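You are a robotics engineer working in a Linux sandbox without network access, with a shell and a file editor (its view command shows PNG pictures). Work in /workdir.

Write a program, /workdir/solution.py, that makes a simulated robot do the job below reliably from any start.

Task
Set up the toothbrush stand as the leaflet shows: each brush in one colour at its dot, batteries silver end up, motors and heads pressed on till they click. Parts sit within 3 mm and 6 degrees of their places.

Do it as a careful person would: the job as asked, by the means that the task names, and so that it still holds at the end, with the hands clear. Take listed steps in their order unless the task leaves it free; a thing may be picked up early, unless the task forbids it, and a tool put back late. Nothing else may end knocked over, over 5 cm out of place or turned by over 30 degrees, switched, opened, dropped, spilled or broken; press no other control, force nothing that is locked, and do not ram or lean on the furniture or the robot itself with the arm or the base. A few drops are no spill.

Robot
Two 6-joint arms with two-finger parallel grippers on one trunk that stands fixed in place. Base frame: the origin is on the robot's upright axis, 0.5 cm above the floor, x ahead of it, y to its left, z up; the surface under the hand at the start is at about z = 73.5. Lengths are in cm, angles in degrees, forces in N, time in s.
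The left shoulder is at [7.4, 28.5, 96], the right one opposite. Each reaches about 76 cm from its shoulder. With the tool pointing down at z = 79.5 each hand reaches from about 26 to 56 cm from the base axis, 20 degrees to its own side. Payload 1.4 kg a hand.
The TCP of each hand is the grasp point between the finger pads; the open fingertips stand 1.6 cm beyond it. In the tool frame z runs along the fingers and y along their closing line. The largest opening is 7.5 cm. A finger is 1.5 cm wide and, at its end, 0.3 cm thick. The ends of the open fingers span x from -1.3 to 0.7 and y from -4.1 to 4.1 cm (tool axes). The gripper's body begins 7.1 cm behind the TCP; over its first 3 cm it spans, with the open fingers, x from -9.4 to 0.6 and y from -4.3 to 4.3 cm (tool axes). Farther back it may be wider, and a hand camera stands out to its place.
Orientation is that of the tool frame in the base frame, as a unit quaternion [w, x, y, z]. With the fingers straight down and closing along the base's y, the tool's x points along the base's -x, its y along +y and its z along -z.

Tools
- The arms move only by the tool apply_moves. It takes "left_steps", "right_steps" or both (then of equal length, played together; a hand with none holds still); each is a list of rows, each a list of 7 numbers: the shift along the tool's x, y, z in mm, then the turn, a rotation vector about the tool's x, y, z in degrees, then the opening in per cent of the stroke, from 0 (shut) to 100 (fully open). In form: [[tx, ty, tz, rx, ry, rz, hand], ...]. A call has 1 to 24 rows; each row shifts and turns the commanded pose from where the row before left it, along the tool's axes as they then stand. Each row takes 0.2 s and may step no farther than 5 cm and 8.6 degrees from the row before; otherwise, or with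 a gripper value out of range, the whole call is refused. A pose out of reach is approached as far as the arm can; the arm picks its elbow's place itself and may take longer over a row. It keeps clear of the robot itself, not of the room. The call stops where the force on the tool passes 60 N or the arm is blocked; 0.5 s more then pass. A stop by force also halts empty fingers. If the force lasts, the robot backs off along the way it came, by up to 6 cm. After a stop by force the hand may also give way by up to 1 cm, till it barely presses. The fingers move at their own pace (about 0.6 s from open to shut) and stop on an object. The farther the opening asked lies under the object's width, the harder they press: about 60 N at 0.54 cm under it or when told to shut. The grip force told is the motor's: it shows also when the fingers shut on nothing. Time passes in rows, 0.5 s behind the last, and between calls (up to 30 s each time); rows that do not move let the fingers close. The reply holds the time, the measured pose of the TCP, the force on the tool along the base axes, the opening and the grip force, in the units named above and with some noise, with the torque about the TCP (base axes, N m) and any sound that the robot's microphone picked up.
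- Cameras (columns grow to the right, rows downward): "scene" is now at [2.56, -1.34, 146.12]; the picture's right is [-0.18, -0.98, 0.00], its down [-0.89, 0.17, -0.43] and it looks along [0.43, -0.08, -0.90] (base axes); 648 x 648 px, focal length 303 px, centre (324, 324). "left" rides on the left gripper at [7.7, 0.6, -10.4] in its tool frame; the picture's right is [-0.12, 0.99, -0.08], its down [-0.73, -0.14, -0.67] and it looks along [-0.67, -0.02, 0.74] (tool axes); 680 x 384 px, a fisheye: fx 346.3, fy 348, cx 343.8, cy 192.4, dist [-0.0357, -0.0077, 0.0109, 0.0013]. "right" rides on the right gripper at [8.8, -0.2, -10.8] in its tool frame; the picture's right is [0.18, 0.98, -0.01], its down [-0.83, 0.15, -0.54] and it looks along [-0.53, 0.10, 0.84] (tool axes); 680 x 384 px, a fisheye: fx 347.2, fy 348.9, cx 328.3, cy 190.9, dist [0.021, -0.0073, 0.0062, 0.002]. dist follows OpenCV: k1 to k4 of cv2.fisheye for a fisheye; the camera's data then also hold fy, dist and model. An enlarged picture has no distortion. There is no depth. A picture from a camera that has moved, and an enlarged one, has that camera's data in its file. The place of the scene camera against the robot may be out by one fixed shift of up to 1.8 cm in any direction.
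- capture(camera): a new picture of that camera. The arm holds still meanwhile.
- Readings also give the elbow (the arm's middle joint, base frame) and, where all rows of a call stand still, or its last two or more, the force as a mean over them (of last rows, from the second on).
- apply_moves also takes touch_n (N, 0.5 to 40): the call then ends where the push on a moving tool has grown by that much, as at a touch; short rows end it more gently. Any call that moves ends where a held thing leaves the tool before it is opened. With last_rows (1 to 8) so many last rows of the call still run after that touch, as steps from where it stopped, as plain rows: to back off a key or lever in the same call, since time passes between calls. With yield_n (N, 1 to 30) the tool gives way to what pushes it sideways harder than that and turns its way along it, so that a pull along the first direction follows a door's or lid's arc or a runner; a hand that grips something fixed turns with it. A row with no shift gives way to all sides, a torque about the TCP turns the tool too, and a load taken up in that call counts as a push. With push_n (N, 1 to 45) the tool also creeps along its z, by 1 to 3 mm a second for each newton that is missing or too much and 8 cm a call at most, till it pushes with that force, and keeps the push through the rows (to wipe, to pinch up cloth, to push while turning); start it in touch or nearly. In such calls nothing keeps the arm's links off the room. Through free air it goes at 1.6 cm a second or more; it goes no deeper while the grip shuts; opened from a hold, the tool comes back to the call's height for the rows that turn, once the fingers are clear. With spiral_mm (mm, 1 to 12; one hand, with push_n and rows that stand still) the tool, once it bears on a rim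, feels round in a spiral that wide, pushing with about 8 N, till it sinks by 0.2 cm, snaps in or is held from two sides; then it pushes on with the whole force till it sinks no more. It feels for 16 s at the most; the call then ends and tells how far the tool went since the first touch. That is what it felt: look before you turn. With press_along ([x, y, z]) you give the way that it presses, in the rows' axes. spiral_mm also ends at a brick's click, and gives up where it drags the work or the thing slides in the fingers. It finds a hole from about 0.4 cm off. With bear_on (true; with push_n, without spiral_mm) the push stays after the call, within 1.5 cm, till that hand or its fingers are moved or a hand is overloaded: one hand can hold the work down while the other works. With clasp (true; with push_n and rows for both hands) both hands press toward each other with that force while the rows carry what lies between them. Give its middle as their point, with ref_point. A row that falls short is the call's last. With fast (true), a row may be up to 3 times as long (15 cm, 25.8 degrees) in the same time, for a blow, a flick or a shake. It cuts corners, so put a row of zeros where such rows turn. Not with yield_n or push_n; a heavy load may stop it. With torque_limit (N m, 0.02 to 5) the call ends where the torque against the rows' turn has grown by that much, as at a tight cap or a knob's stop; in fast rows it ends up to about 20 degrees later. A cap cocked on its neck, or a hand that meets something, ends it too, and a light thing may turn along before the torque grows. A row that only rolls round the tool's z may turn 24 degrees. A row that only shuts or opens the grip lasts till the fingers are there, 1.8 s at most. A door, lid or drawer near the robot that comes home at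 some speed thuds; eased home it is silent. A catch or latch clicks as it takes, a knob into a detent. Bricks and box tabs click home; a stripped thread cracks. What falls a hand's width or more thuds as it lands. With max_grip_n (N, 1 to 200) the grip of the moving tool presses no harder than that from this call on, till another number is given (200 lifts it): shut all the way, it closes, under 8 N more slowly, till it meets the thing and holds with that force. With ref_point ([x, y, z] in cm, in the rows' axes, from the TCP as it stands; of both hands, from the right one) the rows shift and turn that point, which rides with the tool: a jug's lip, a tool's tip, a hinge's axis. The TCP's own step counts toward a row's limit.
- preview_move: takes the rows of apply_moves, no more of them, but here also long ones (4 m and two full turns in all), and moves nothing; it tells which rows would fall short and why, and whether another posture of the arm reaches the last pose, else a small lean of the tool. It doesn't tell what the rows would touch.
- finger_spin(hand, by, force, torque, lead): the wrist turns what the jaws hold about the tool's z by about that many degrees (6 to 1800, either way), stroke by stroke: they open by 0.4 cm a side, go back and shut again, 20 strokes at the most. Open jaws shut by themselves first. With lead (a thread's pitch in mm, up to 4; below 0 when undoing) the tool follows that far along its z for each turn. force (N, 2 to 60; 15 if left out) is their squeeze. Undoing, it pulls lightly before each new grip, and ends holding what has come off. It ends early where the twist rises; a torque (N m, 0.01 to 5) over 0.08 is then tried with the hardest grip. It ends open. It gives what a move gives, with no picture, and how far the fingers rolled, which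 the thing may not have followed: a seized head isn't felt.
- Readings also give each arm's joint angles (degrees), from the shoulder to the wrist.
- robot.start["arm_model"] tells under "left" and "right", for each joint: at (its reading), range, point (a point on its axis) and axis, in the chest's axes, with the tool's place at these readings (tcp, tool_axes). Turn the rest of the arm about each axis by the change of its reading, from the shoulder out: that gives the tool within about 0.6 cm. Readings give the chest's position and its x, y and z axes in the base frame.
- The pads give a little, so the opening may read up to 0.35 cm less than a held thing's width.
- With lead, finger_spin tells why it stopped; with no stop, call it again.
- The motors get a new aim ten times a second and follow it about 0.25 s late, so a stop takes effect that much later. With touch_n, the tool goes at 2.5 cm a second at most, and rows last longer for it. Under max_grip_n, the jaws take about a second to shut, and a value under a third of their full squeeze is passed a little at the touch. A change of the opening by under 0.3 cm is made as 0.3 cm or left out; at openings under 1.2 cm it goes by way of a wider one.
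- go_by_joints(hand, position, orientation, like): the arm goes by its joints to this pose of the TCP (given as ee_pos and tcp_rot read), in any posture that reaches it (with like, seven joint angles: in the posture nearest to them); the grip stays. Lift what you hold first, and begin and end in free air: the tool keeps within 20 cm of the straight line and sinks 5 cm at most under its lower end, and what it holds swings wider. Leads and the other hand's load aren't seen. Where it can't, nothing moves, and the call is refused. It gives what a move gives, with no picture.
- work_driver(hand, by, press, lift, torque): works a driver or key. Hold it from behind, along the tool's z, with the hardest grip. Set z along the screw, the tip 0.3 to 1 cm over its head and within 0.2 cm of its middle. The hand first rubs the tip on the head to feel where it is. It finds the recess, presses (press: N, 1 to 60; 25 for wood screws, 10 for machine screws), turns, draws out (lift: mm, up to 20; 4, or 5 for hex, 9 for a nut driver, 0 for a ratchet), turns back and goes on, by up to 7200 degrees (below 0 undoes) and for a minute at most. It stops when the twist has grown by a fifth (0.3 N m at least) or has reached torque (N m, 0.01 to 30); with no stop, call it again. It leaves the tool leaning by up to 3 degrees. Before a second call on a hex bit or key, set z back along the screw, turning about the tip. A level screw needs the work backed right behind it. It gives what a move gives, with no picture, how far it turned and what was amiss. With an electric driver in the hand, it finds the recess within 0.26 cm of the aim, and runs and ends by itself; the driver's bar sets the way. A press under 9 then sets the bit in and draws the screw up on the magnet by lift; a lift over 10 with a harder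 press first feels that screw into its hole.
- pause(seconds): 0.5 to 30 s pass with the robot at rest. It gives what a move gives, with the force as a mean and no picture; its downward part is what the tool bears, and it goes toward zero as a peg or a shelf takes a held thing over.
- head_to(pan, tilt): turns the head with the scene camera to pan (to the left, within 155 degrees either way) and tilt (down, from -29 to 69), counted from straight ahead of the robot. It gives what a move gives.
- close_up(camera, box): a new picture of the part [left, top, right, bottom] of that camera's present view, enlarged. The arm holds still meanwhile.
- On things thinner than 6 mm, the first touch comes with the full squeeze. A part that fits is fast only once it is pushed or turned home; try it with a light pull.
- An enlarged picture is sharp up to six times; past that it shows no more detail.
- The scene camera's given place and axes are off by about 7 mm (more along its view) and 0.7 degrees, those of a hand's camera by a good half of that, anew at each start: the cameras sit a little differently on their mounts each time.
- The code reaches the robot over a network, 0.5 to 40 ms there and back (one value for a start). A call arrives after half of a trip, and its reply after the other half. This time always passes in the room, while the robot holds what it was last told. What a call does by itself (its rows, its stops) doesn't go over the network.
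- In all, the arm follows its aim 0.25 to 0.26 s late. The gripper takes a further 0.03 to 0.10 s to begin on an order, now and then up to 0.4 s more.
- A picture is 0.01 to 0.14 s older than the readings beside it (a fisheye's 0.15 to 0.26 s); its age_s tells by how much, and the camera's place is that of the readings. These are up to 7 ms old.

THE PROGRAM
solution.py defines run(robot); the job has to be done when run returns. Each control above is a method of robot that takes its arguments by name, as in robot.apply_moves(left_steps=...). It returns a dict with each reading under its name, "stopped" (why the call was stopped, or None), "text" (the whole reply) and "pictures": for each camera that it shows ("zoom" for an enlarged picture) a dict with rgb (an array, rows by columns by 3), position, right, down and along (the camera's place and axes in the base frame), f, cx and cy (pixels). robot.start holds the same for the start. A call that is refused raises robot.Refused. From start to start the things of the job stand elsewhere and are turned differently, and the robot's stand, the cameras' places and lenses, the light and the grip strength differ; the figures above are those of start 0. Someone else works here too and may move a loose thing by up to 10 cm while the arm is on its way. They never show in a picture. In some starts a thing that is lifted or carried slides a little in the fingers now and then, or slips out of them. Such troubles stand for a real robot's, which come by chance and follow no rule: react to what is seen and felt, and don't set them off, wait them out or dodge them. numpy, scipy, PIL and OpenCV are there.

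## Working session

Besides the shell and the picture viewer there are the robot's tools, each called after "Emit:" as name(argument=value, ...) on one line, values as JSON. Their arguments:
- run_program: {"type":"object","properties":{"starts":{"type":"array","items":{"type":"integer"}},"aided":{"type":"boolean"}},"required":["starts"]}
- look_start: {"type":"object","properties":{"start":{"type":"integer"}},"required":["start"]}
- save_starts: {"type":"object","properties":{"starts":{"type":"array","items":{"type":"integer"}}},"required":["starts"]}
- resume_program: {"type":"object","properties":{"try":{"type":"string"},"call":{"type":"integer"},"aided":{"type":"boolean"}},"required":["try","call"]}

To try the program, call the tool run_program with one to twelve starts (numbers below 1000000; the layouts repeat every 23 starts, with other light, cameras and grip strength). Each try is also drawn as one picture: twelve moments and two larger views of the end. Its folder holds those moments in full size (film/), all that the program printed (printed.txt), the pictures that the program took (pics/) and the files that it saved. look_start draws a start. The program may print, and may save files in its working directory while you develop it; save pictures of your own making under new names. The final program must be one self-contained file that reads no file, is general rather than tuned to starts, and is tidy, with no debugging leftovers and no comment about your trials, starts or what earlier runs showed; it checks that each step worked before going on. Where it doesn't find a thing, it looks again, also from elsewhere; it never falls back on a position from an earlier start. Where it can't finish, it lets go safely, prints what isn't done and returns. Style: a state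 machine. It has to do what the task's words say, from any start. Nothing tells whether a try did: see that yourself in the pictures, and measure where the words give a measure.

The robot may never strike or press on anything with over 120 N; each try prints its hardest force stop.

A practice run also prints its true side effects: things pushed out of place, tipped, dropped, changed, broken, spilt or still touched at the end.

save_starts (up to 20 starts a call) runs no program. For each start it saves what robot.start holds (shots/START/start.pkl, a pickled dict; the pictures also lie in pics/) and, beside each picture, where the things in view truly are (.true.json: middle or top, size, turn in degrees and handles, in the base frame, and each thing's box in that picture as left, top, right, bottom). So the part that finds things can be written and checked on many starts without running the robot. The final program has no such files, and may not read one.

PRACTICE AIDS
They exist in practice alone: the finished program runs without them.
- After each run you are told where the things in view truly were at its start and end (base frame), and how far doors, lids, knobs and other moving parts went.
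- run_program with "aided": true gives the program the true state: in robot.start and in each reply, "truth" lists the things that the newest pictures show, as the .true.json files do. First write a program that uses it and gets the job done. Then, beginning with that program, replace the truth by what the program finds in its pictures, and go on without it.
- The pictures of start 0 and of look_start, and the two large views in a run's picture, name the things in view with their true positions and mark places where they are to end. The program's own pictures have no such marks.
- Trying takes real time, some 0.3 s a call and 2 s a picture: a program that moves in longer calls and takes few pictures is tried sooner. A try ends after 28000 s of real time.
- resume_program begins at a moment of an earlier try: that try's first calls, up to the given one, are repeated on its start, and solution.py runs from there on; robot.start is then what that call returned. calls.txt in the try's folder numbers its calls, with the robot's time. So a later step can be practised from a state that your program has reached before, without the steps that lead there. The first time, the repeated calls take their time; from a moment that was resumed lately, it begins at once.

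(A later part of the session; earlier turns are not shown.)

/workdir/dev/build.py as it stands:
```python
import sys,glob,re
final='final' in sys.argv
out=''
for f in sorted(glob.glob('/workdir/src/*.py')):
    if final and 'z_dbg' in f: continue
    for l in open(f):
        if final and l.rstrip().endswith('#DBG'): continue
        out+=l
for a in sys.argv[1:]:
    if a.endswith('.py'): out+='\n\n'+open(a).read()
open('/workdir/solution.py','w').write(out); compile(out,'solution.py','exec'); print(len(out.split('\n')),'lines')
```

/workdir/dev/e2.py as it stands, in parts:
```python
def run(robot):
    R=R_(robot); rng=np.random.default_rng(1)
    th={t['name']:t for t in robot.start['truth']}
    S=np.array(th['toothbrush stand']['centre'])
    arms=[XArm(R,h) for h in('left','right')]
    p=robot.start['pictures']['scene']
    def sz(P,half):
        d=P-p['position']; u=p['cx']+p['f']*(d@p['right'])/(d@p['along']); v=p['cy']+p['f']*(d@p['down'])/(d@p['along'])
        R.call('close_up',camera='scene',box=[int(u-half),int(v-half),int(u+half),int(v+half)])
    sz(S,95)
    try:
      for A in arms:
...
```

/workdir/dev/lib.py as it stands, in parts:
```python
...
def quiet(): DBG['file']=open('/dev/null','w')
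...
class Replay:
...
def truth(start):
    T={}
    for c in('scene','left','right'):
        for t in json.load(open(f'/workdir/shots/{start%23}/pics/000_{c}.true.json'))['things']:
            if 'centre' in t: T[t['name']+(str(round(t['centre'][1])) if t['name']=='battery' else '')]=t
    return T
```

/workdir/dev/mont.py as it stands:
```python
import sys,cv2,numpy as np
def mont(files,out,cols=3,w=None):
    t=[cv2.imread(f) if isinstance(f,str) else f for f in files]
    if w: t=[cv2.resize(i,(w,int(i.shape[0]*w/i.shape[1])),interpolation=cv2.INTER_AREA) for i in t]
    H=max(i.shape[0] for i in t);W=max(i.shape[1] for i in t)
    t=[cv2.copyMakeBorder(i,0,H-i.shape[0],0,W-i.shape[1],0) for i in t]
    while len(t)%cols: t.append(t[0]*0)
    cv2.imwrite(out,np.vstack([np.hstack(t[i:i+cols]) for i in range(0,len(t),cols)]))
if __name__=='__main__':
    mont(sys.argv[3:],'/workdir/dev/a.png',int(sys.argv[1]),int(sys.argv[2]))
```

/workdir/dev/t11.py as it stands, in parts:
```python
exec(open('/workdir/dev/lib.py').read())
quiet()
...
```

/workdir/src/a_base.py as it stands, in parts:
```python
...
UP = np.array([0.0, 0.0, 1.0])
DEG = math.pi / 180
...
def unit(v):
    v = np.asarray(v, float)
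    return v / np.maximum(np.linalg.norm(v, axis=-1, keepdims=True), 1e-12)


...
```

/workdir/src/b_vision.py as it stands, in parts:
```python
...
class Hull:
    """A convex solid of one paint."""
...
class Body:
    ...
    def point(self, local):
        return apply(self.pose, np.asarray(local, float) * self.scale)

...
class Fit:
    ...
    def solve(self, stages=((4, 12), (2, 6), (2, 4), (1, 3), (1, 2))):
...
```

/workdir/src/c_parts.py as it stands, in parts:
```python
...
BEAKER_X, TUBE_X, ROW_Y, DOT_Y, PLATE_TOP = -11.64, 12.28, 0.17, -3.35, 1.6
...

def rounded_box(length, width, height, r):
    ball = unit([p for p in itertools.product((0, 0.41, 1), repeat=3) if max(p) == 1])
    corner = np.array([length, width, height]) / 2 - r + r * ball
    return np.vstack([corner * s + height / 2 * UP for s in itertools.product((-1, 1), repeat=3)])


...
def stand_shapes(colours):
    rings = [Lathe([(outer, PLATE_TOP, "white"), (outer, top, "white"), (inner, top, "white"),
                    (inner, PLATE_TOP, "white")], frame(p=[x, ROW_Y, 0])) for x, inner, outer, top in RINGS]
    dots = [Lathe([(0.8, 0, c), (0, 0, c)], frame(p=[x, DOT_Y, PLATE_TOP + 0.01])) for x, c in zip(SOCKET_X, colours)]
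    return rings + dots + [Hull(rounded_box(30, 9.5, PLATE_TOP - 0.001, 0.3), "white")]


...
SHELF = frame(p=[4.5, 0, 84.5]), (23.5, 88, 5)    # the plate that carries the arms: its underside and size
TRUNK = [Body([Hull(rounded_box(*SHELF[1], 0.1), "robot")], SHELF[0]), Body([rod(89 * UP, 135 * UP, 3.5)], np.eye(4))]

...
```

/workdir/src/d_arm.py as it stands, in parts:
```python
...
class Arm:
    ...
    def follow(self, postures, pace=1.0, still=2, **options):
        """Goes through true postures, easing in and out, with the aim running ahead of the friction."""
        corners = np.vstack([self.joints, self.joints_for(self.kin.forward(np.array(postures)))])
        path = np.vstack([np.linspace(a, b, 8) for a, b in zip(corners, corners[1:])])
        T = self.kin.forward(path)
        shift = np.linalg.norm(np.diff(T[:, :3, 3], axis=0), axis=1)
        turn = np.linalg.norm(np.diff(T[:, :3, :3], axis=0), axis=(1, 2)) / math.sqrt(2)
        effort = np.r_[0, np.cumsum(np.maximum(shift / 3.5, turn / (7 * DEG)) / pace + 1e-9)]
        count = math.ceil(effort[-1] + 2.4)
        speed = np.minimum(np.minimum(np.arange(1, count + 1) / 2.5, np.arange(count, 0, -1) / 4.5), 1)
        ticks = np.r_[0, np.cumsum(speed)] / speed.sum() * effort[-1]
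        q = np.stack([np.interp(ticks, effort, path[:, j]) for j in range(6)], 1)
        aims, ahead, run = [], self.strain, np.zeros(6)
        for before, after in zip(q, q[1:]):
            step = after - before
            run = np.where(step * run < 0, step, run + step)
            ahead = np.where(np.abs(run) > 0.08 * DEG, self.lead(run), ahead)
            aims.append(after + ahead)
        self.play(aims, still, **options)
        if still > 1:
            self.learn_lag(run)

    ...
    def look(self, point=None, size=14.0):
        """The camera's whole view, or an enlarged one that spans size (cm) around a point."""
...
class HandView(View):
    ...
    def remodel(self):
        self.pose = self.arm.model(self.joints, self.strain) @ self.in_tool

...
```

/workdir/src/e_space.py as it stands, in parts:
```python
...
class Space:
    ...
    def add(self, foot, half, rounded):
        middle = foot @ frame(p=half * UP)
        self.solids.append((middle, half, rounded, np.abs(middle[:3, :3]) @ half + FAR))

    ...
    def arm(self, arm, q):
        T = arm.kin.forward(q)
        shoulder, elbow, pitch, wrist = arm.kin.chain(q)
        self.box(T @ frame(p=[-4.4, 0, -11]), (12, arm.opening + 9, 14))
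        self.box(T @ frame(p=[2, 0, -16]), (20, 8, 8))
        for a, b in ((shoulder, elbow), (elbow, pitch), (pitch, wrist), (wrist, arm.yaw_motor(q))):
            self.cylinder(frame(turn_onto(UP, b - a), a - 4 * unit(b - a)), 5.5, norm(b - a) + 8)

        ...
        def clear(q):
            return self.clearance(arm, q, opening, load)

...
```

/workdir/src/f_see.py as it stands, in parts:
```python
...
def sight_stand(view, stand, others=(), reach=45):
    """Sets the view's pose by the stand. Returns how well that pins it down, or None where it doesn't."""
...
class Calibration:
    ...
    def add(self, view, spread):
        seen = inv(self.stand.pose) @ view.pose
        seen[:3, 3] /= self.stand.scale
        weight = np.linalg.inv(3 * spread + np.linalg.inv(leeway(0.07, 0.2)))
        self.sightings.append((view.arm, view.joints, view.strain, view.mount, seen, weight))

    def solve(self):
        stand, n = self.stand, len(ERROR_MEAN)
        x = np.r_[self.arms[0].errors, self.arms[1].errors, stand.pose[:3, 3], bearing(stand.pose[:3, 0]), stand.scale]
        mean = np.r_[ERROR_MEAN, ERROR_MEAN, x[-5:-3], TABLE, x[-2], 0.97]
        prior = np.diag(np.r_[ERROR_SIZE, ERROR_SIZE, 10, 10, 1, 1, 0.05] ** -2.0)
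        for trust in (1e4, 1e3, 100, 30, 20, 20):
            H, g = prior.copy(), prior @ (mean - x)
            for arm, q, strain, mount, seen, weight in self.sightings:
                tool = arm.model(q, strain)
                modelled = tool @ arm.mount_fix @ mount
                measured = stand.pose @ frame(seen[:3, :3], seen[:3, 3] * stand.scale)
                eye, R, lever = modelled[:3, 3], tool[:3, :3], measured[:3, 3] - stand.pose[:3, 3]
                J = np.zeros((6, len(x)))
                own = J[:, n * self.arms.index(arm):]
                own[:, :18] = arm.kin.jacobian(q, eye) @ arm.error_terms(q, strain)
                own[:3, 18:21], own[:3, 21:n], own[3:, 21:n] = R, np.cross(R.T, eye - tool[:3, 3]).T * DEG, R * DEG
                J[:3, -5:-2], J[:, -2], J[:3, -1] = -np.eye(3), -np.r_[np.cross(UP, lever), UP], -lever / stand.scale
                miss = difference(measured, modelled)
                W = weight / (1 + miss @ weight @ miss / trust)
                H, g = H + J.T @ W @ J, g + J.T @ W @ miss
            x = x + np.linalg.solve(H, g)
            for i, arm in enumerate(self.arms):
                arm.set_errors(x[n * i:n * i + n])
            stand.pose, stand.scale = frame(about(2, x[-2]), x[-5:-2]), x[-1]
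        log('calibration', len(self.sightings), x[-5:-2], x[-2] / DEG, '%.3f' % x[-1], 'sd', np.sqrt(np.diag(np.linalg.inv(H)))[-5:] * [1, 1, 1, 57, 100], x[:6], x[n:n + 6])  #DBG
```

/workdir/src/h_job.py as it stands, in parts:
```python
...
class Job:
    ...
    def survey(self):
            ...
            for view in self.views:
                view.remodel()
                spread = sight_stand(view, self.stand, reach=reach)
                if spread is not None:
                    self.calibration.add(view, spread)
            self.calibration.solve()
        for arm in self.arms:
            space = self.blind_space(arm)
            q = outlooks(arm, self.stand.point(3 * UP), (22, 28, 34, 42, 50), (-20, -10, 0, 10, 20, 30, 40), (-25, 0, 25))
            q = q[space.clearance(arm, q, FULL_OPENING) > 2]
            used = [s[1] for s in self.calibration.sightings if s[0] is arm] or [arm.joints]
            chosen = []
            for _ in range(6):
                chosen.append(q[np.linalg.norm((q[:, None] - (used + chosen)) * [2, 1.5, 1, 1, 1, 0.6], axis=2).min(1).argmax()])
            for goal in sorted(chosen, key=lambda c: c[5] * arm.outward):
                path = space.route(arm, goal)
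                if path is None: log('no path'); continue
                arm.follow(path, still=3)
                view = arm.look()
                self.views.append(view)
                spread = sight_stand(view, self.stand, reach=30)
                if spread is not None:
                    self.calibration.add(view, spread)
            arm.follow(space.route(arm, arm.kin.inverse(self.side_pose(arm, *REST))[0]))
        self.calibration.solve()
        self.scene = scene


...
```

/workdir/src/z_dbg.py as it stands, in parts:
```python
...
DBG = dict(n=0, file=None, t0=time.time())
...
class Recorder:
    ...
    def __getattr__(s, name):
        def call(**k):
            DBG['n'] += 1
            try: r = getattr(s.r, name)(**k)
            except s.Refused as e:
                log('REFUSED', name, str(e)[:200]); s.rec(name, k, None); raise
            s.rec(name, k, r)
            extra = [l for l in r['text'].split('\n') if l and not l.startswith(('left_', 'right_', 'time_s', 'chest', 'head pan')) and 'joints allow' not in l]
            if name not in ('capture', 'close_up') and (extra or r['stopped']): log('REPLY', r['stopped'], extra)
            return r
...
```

View /workdir/start0/pics/000_scene.png

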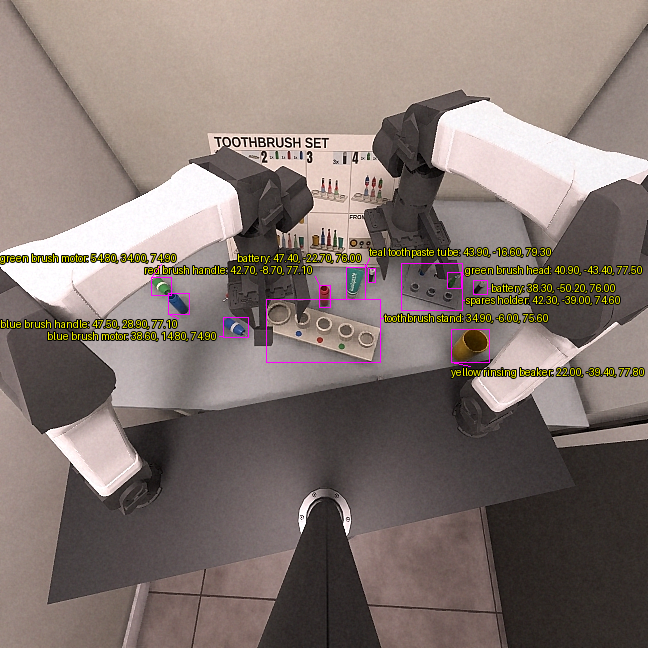

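```bash
cd /workdir && ls runs/010_start6/pics | tr '\n' ' ' && python3 dev/mont.py 3 660 $(ls runs/010_start6/pics/*.png | sed -n '5,16p')
```

```text
000_left.json 000_left.png 000_right.json 000_right.png 000_scene.json 000_scene.png 006_scene.json 006_scene.png 008_left.json 008_left.png 011_left.json 011_left.png 013_left.json 013_left.png 016_left.json 016_left.png 018_left.json 018_left.png 021_left.json 021_left.png 025_left.json 025_left.png 028_right.json 028_right.png 030_right.json 030_right.png 033_right.json 033_right.png 035_right.json 035_right.png 038_right.json 038_right.png 040_right.json 040_right.png 044_right.json 044_right.png 048_left.json 048_left.png 050_left.json 050_left.png 053_left.json 053_left.png 057_left.json 057_left.png 059_left.json 059_left.png 062_left.json 062_left.png 067_right.json 067_right.png 070_right.json 070_right.png 072_right.json 072_right.png 075_right.json 075_right.png 077_right.json 077_right.png 080_right.json 080_right.png 
```

View /workdir/dev/a.png

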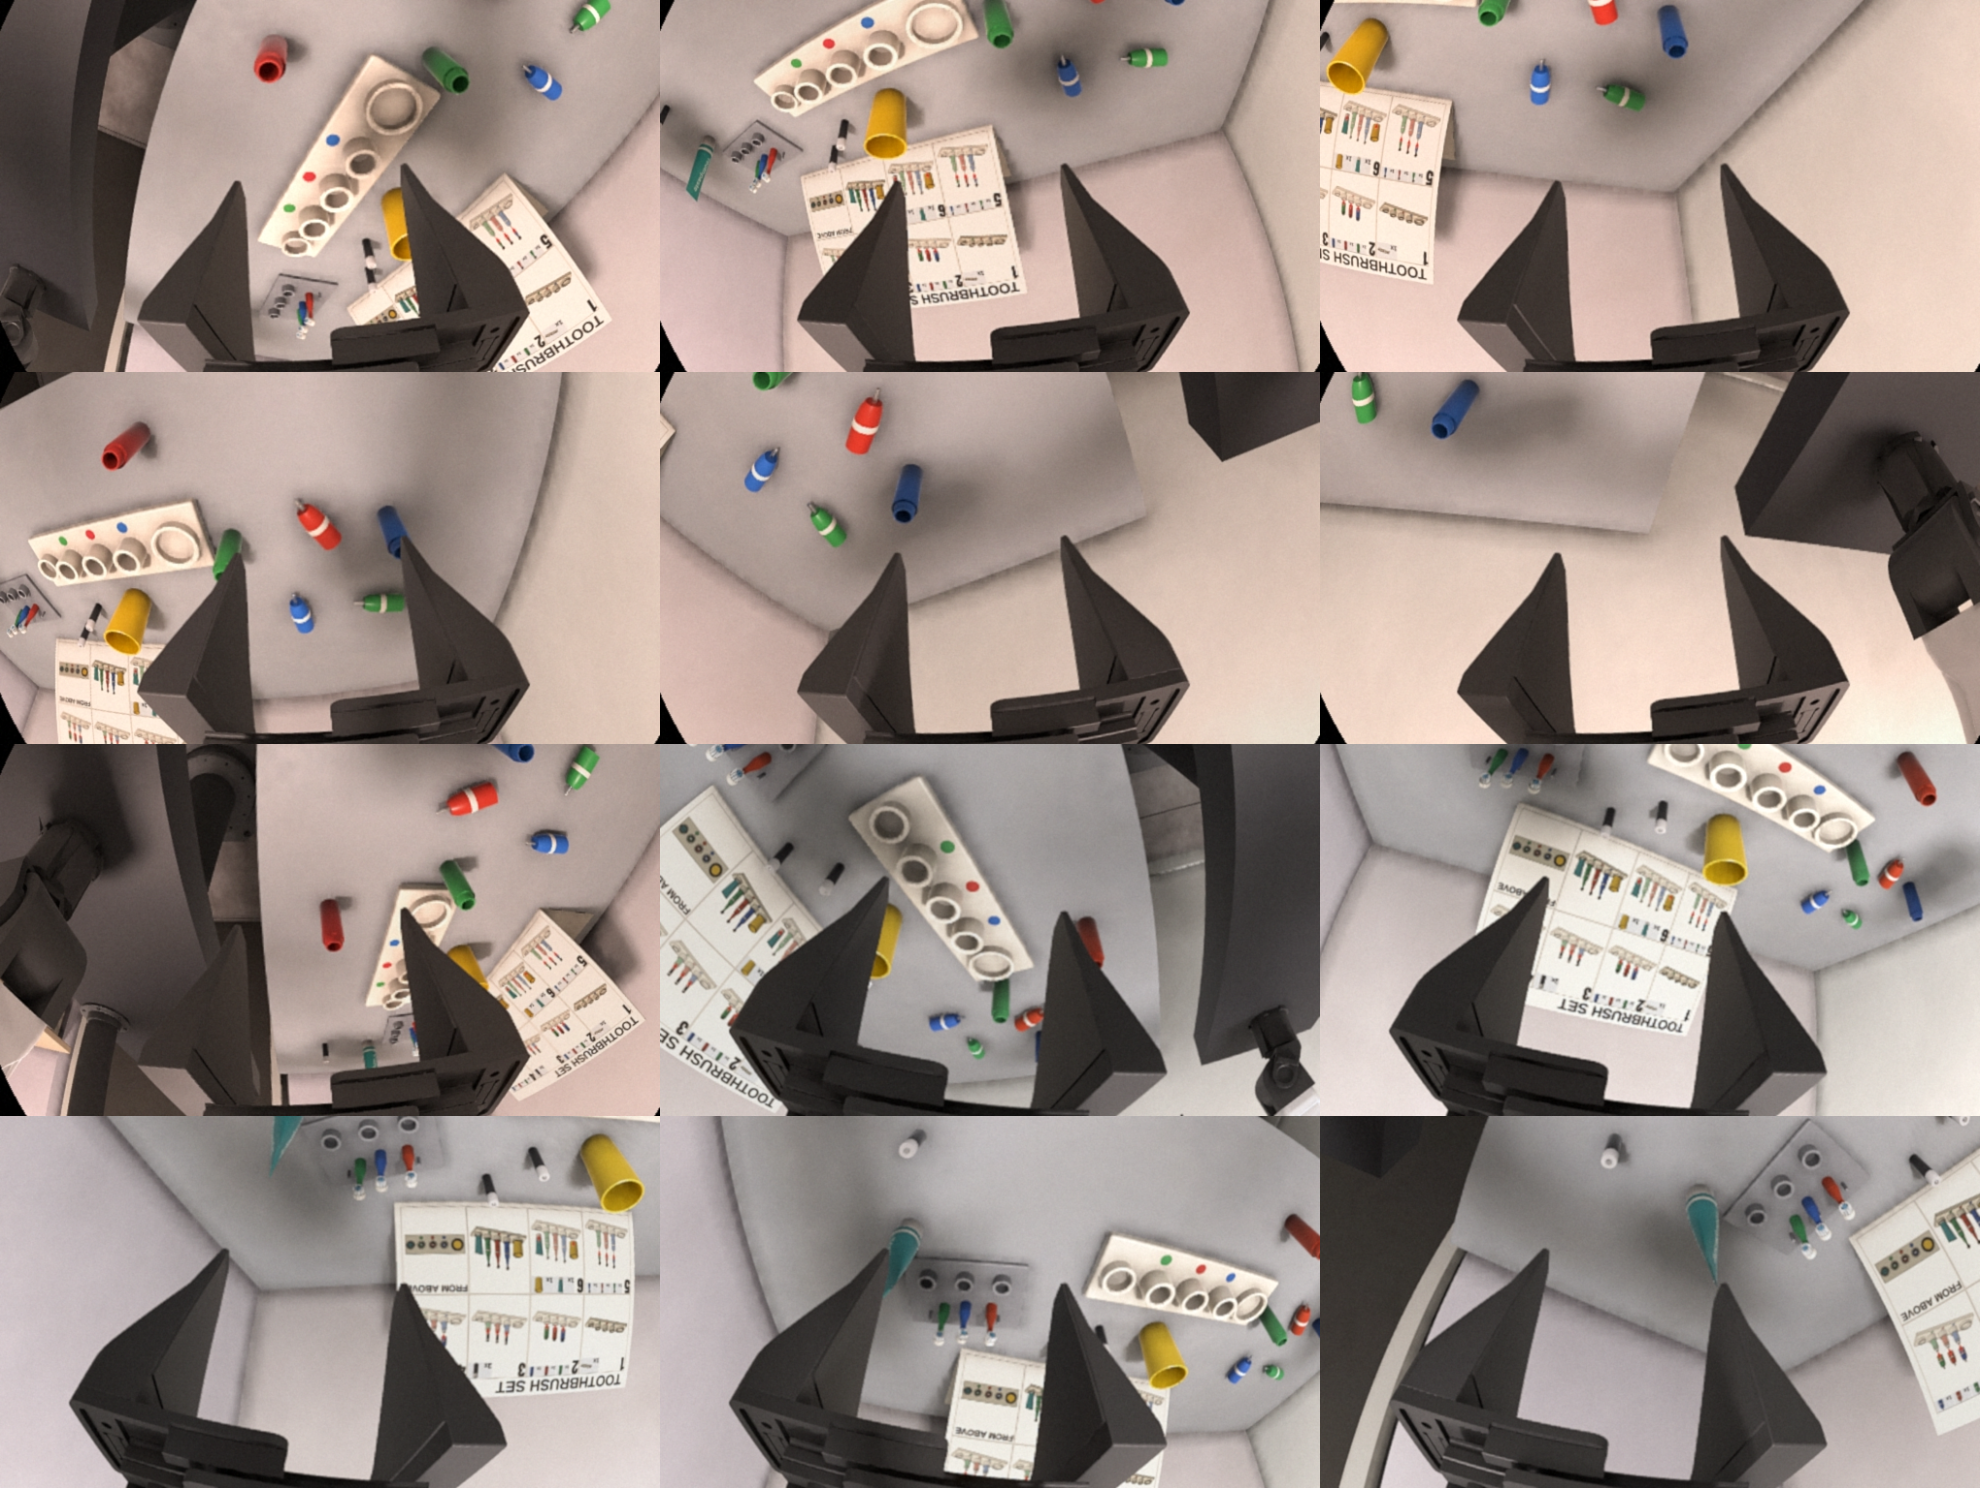

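```bash
cd /workdir && python3 - <<'E'
import re
p='src/c_parts.py'; s=open(p).read()
s=s.replace('''    return rings + dots + [Hull(rounded_box(30, 9.5, PLATE_TOP - 0.001, 0.3), "white")]''','''    top = [(sx * (14.7 + d), sy * (4.45 + d), PLATE_TOP - h) for sx in (-1, 1) for sy in (-1, 1)
           for d, h in ((0.02, 0.001), (0.15, 0.04), (0.25, 0.13))]
    return rings + dots + [Hull(top, "white")]''')
s=s.replace('''def rounded_box(length, width, height, r):
    ball = unit([p for p in itertools.product((0, 0.41, 1), repeat=3) if max(p) == 1])
    corner = np.array([length, width, height]) / 2 - r + r * ball
    return np.vstack([corner * s + height / 2 * UP for s in itertools.product((-1, 1), repeat=3)])
''','''def corners(length, width, height):
    return np.array(list(itertools.product((-length / 2, length / 2), (-width / 2, width / 2), (0, height))))
''')
s=s.replace('rounded_box(*SHELF[1], 0.1)','corners(*SHELF[1])')
open(p,'w').write(s)
p='src/d_arm.py'; s=open(p).read()
s=s.replace('corners = np.vstack([self.joints','bends = np.vstack([self.joints').replace('zip(corners, corners[1:])','zip(bends, bends[1:])')
open(p,'w').write(s)
E
cat > dev/t12.py <<'E'
exec(open('/workdir/dev/lib.py').read())
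import io
for run in sys.argv[1:]:
    DBG['file']=io.StringIO()
    job=Job(Recorder(Replay(run)))
    try: job.survey()
    except End as e: print('end',e); job.calibration.solve()
    L=DBG['file'].getvalue().split('\n')
    print('\n'.join(l for l in L if 'calibration' in l or 'stands' in l))
    DBG['file']=sys.stdout
    print(truth(int(run.split('start')[-1]))['toothbrush stand'])
    job.calibration.sightings.clear()
    for v in job.views:
        v.remodel(); s=sight_stand(v,job.stand,reach=12)
        if s is not None: job.calibration.add(v,s); print('    sd',np.sqrt(np.diag(s))/np.repeat([1,DEG],3))
    job.calibration.solve()
E
python3 dev/t12.py runs/010_start6 runs/010_start22
```

```text
end (44, 'capture')
[35] stands [(array([42.11,  0.21]), 0.99), (array([42.41,  0.14]), 1.0), (array([43.96, -0.98]), 1.07), (array([42.08, -1.11]), 0.96), (array([41.5 ,  0.08]), 0.99)]
[35] calibration 8 [44.87  1.19 73.58] -88.66 1.018 sd [0.33 0.3  0.53 0.45 0.55] [ 0.34 -1.55 -0.04  0.29 -2.83 -0.69] [ 0.49 -0.71 -0.41 -1.06 -0.55  1.41]
[35] calibration 8 [45.04  1.21 73.52] -88.66 1.021 sd [0.33 0.3  0.53 0.45 0.54] [ 0.43 -1.58 -0.23  0.49 -2.89 -0.66] [ 0.38 -0.65 -0.47 -1.08 -0.53  1.33]
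[44] calibration 11 [45.06  1.23 73.32] -88.67 1.022 sd [0.29 0.26 0.51 0.38 0.46] [ 0.37 -1.07 -0.5   0.94 -3.1  -0.75] [ 0.41 -0.58 -0.3  -1.46 -0.51  1.38]
{'name': 'toothbrush stand', 'centre': [44.9, 0.6, 75.6], 'size': [30.9, 9.8, 4.3], 'yaw': -89.0, 'tilt': 0, 'foot_top_z': [73.4, 77.8], 'box': [570, 175, 705, 257]}
[44] sight [368 481] [-0.36  0.   -0.16  0.2  -0.69  0.17]
    sd [0.17 0.13 0.2  0.23 0.3  0.16]
[44] sight [370 418] [-0.43 -0.08 -0.18 -0.06 -0.65 -0.07]
    sd [0.17 0.15 0.23 0.24 0.29 0.18]
[44] sight [309 387] [ 0.16  0.38 -0.98 -0.92 -0.63 -0.53]
    sd [0.17 0.14 0.34 0.26 0.36 0.19]
[44] sight [156 233] [ 0.11 -0.36 -1.29 -0.59 -0.97 -0.2 ]
    sd [0.35 0.15 0.7  0.39 0.79 0.25]
[44] sight [373 428] [-0.08 -0.07 -0.2   0.04 -0.39  0.01]
    sd [0.15 0.12 0.18 0.21 0.3  0.13]
[44] sight [288 346] [-0.4   0.31  0.33 -0.44 -0.22 -0.33]
    sd [0.19 0.16 0.23 0.26 0.3  0.19]
[44] sight [318 366] [-0.    0.03 -0.1   0.03  0.    0.05]
    sd [0.2  0.13 0.3  0.26 0.33 0.2 ]
[44] sight [160 214] [ 0.41 -0.24 -0.49  0.61  0.08  0.36]
    sd [0.32 0.14 0.54 0.34 0.6  0.25]
[44] sight [327 387] [-0.35 -0.38 -0.42  0.29 -0.69  0.36]
    sd [0.18 0.24 0.16 0.25 0.3  0.2 ]
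[44] sight [282 326] [ 0.43 -0.47  0.5   0.38  0.84  0.36]
    sd [0.25 0.5  0.39 0.35 0.5  0.47]
[44] sight [289 343] [ 0.39  0.1   0.91  0.26  0.99 -0.09]
    sd [0.27 0.54 0.48 0.36 0.54 0.57]
[44] calibration 11 [45.06  1.24 73.32] -88.67 1.022 sd [0.29 0.26 0.51 0.38 0.46] [ 0.37 -1.06 -0.5   0.95 -3.1  -0.77] [ 0.41 -0.58 -0.31 -1.45 -0.51  1.38]
end (48, 'apply_moves')
[79] stands [(array([35.44, 20.16]), 0.93)]
[79] calibration 5 [35.56 20.44 72.56] -37.20 0.962 sd [0.39 0.39 0.59 0.81 0.86] [-0.36 -0.59 -0.87  1.02 -1.44  1.93] [ 0.68 -0.08 -0.14 -1.03  3.52 -0.55]
[79] calibration 5 [35.41 20.37 72.71] -37.52 0.958 sd [0.37 0.38 0.6  0.73 0.89] [-0.59 -0.7  -0.84  1.08 -1.43  2.01] [ 0.59 -0.32 -0.14 -1.25  3.41 -0.4 ]
[92] calibration 8 [35.   20.39 73.34] -37.32 0.954 sd [0.29 0.35 0.48 0.7  0.61] [-0.6  -1.22 -1.01  2.27 -1.13  1.77] [ 0.88 -0.48 -0.36 -0.59  3.24 -0.38]
{'name': 'toothbrush stand', 'centre': [35.5, 20.4, 75.4], 'size': [28.7, 9.1, 4.0], 'yaw': -37.0, 'tilt': 0, 'foot_top_z': [73.4, 77.4], 'box': [617, 56, 727, 215]}
[92] sight [331 345] [-0.36 -0.22 -0.42  0.54 -0.98 -0.24]
    sd [0.16 0.17 0.13 0.31 0.33 0.11]
[92] sight [465 494] [-0.33 -0.33 -0.09  0.31 -0.73 -0.05]
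    sd [0.13 0.14 0.1  0.25 0.24 0.06]
[92] sight [427 489] [ 0.1  -0.07  0.49  0.57  0.2  -0.23]
    sd [0.12 0.13 0.17 0.29 0.2  0.1 ]
[92] sight [132 152] [-0.48  0.15  0.57 -0.64 -0.21 -0.45]
    sd [0.52 0.28 0.55 0.64 0.41 0.49]
[92] sight [226 241] [-0.28  0.3   0.27 -0.42 -0.11 -0.28]
    sd [0.54 0.25 0.42 0.48 0.37 0.5 ]
[92] sight [0 0] [ 0.  0.  0. -0.  0. -0.]
[92] sight [407 507] [ 0.15 -0.17 -0.08  0.26  0.12  0.24]
    sd [0.13 0.11 0.1  0.22 0.19 0.14]
[92] sight [411 523] [-0.06 -0.02 -0.04 -0.06 -0.03 -0.04]
    sd [0.12 0.12 0.09 0.2  0.22 0.12]
[92] sight [78 91] [-0.23 -0.22  0.53  0.83  0.68  0.99]
    sd [0.57 0.96 0.95 0.79 0.94 1.2 ]
[92] sight [267 298] [-0.05  0.66  0.02 -0.43 -0.06 -0.16]
    sd [0.41 0.43 0.33 0.37 0.44 0.51]
[92] sight [14 14] [-0.07 -0.12  0.02 -0.39 -0.22  0.38]
[92] calibration 9 [34.77 20.35 73.27] -37.21 0.950 sd [0.27 0.34 0.48 0.69 0.59] [-0.53 -1.34 -0.5   2.11 -0.94  1.65] [ 1.12 -0.4  -0.23 -0.99  3.23 -0.35]
```

```bash
cd /workdir && python3 - <<'E'
p='src/h_job.py'; s=open(p).read()
s=s.replace("(22, 28, 34, 42, 50), (-20, -10, 0, 10, 20, 30, 40), (-25, 0, 25))","(26, 32, 38, 46, 56), (-20, -10, 0, 10, 20, 30, 40, 55), (-25, 0, 25))")
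s=s.replace("""                view = arm.look()
                self.views.append(view)
                spread""","""                view = arm.look(self.stand.point(3 * UP), 36)
                self.views.append(view)
                spread""")
s=s.replace("    job.survey()\n","    job.survey()\n    checkpoint(job, True)  #DBG\n")
open(p,'w').write(s)
p='src/z_dbg.py'; s=open(p).read()
s=s.replace("and 'joints allow' not in l]","and 'joints allow' not in l]")
s+='''

class JobPickler(pickle.Pickler):
    def persistent_id(s, o):
        if isinstance(o, Recorder): return 'robot'
        if isinstance(o, Kind): return o.name.upper()
        if isinstance(o, type) and globals().get(o.__name__) is o and o.__name__ not in ('Rotation', 'ConvexHull'): return o.__name__

    def reducer_override(s, o):
        if isinstance(o, View):
            d = dict(o.__dict__, levels={}, paints=None)
            return (object.__new__, (type(o),), d)
        if type(o).__name__ in globals() and globals()[type(o).__name__] is type(o):
            return (object.__new__, (type(o),), dict(o.__dict__))
        return NotImplemented


class JobUnpickler(pickle.Unpickler):
    def persistent_load(s, k):
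        return s.robot if k == 'robot' else globals()[k]


def checkpoint(job, last=False):
    with open('job.pkl' if last else 'ck_%d.pkl' % DBG['n'], 'wb') as f:
        JobPickler(f, 4).dump(job)


def restore(path, robot=None):
    with open(path, 'rb') as f:
        u = JobUnpickler(f); u.robot = robot
        return u.load()
'''
open(p,'w').write(s)
p='src/f_see.py'; s=open(p).read()
s=s.replace("3 * spread + np","6 * spread + np")
open(p,'w').write(s)
E
cat > dev/t13.py <<'E'
exec(open('/workdir/dev/lib.py').read())
quiet()
job=Job(Recorder(Replay('/workdir/runs/010_start6')))
try: job.survey()
except End as e: print('end',e)
os.chdir('/tmp'); checkpoint(job,True); j=restore('job.pkl'); print(len(j.views), os.path.getsize('job.pkl'), j.arms[0].pose)
E
python3 dev/t13.py; python3 dev/build.py
```

```text
end (38, 'close_up')
14 12923551 [[ -0.52  -0.86  -0.    25.68]
 [ -0.86   0.52  -0.01   2.31]
 [  0.01  -0.    -1.   100.04]
 [  0.     0.     0.     1.  ]]
1436 lines
```

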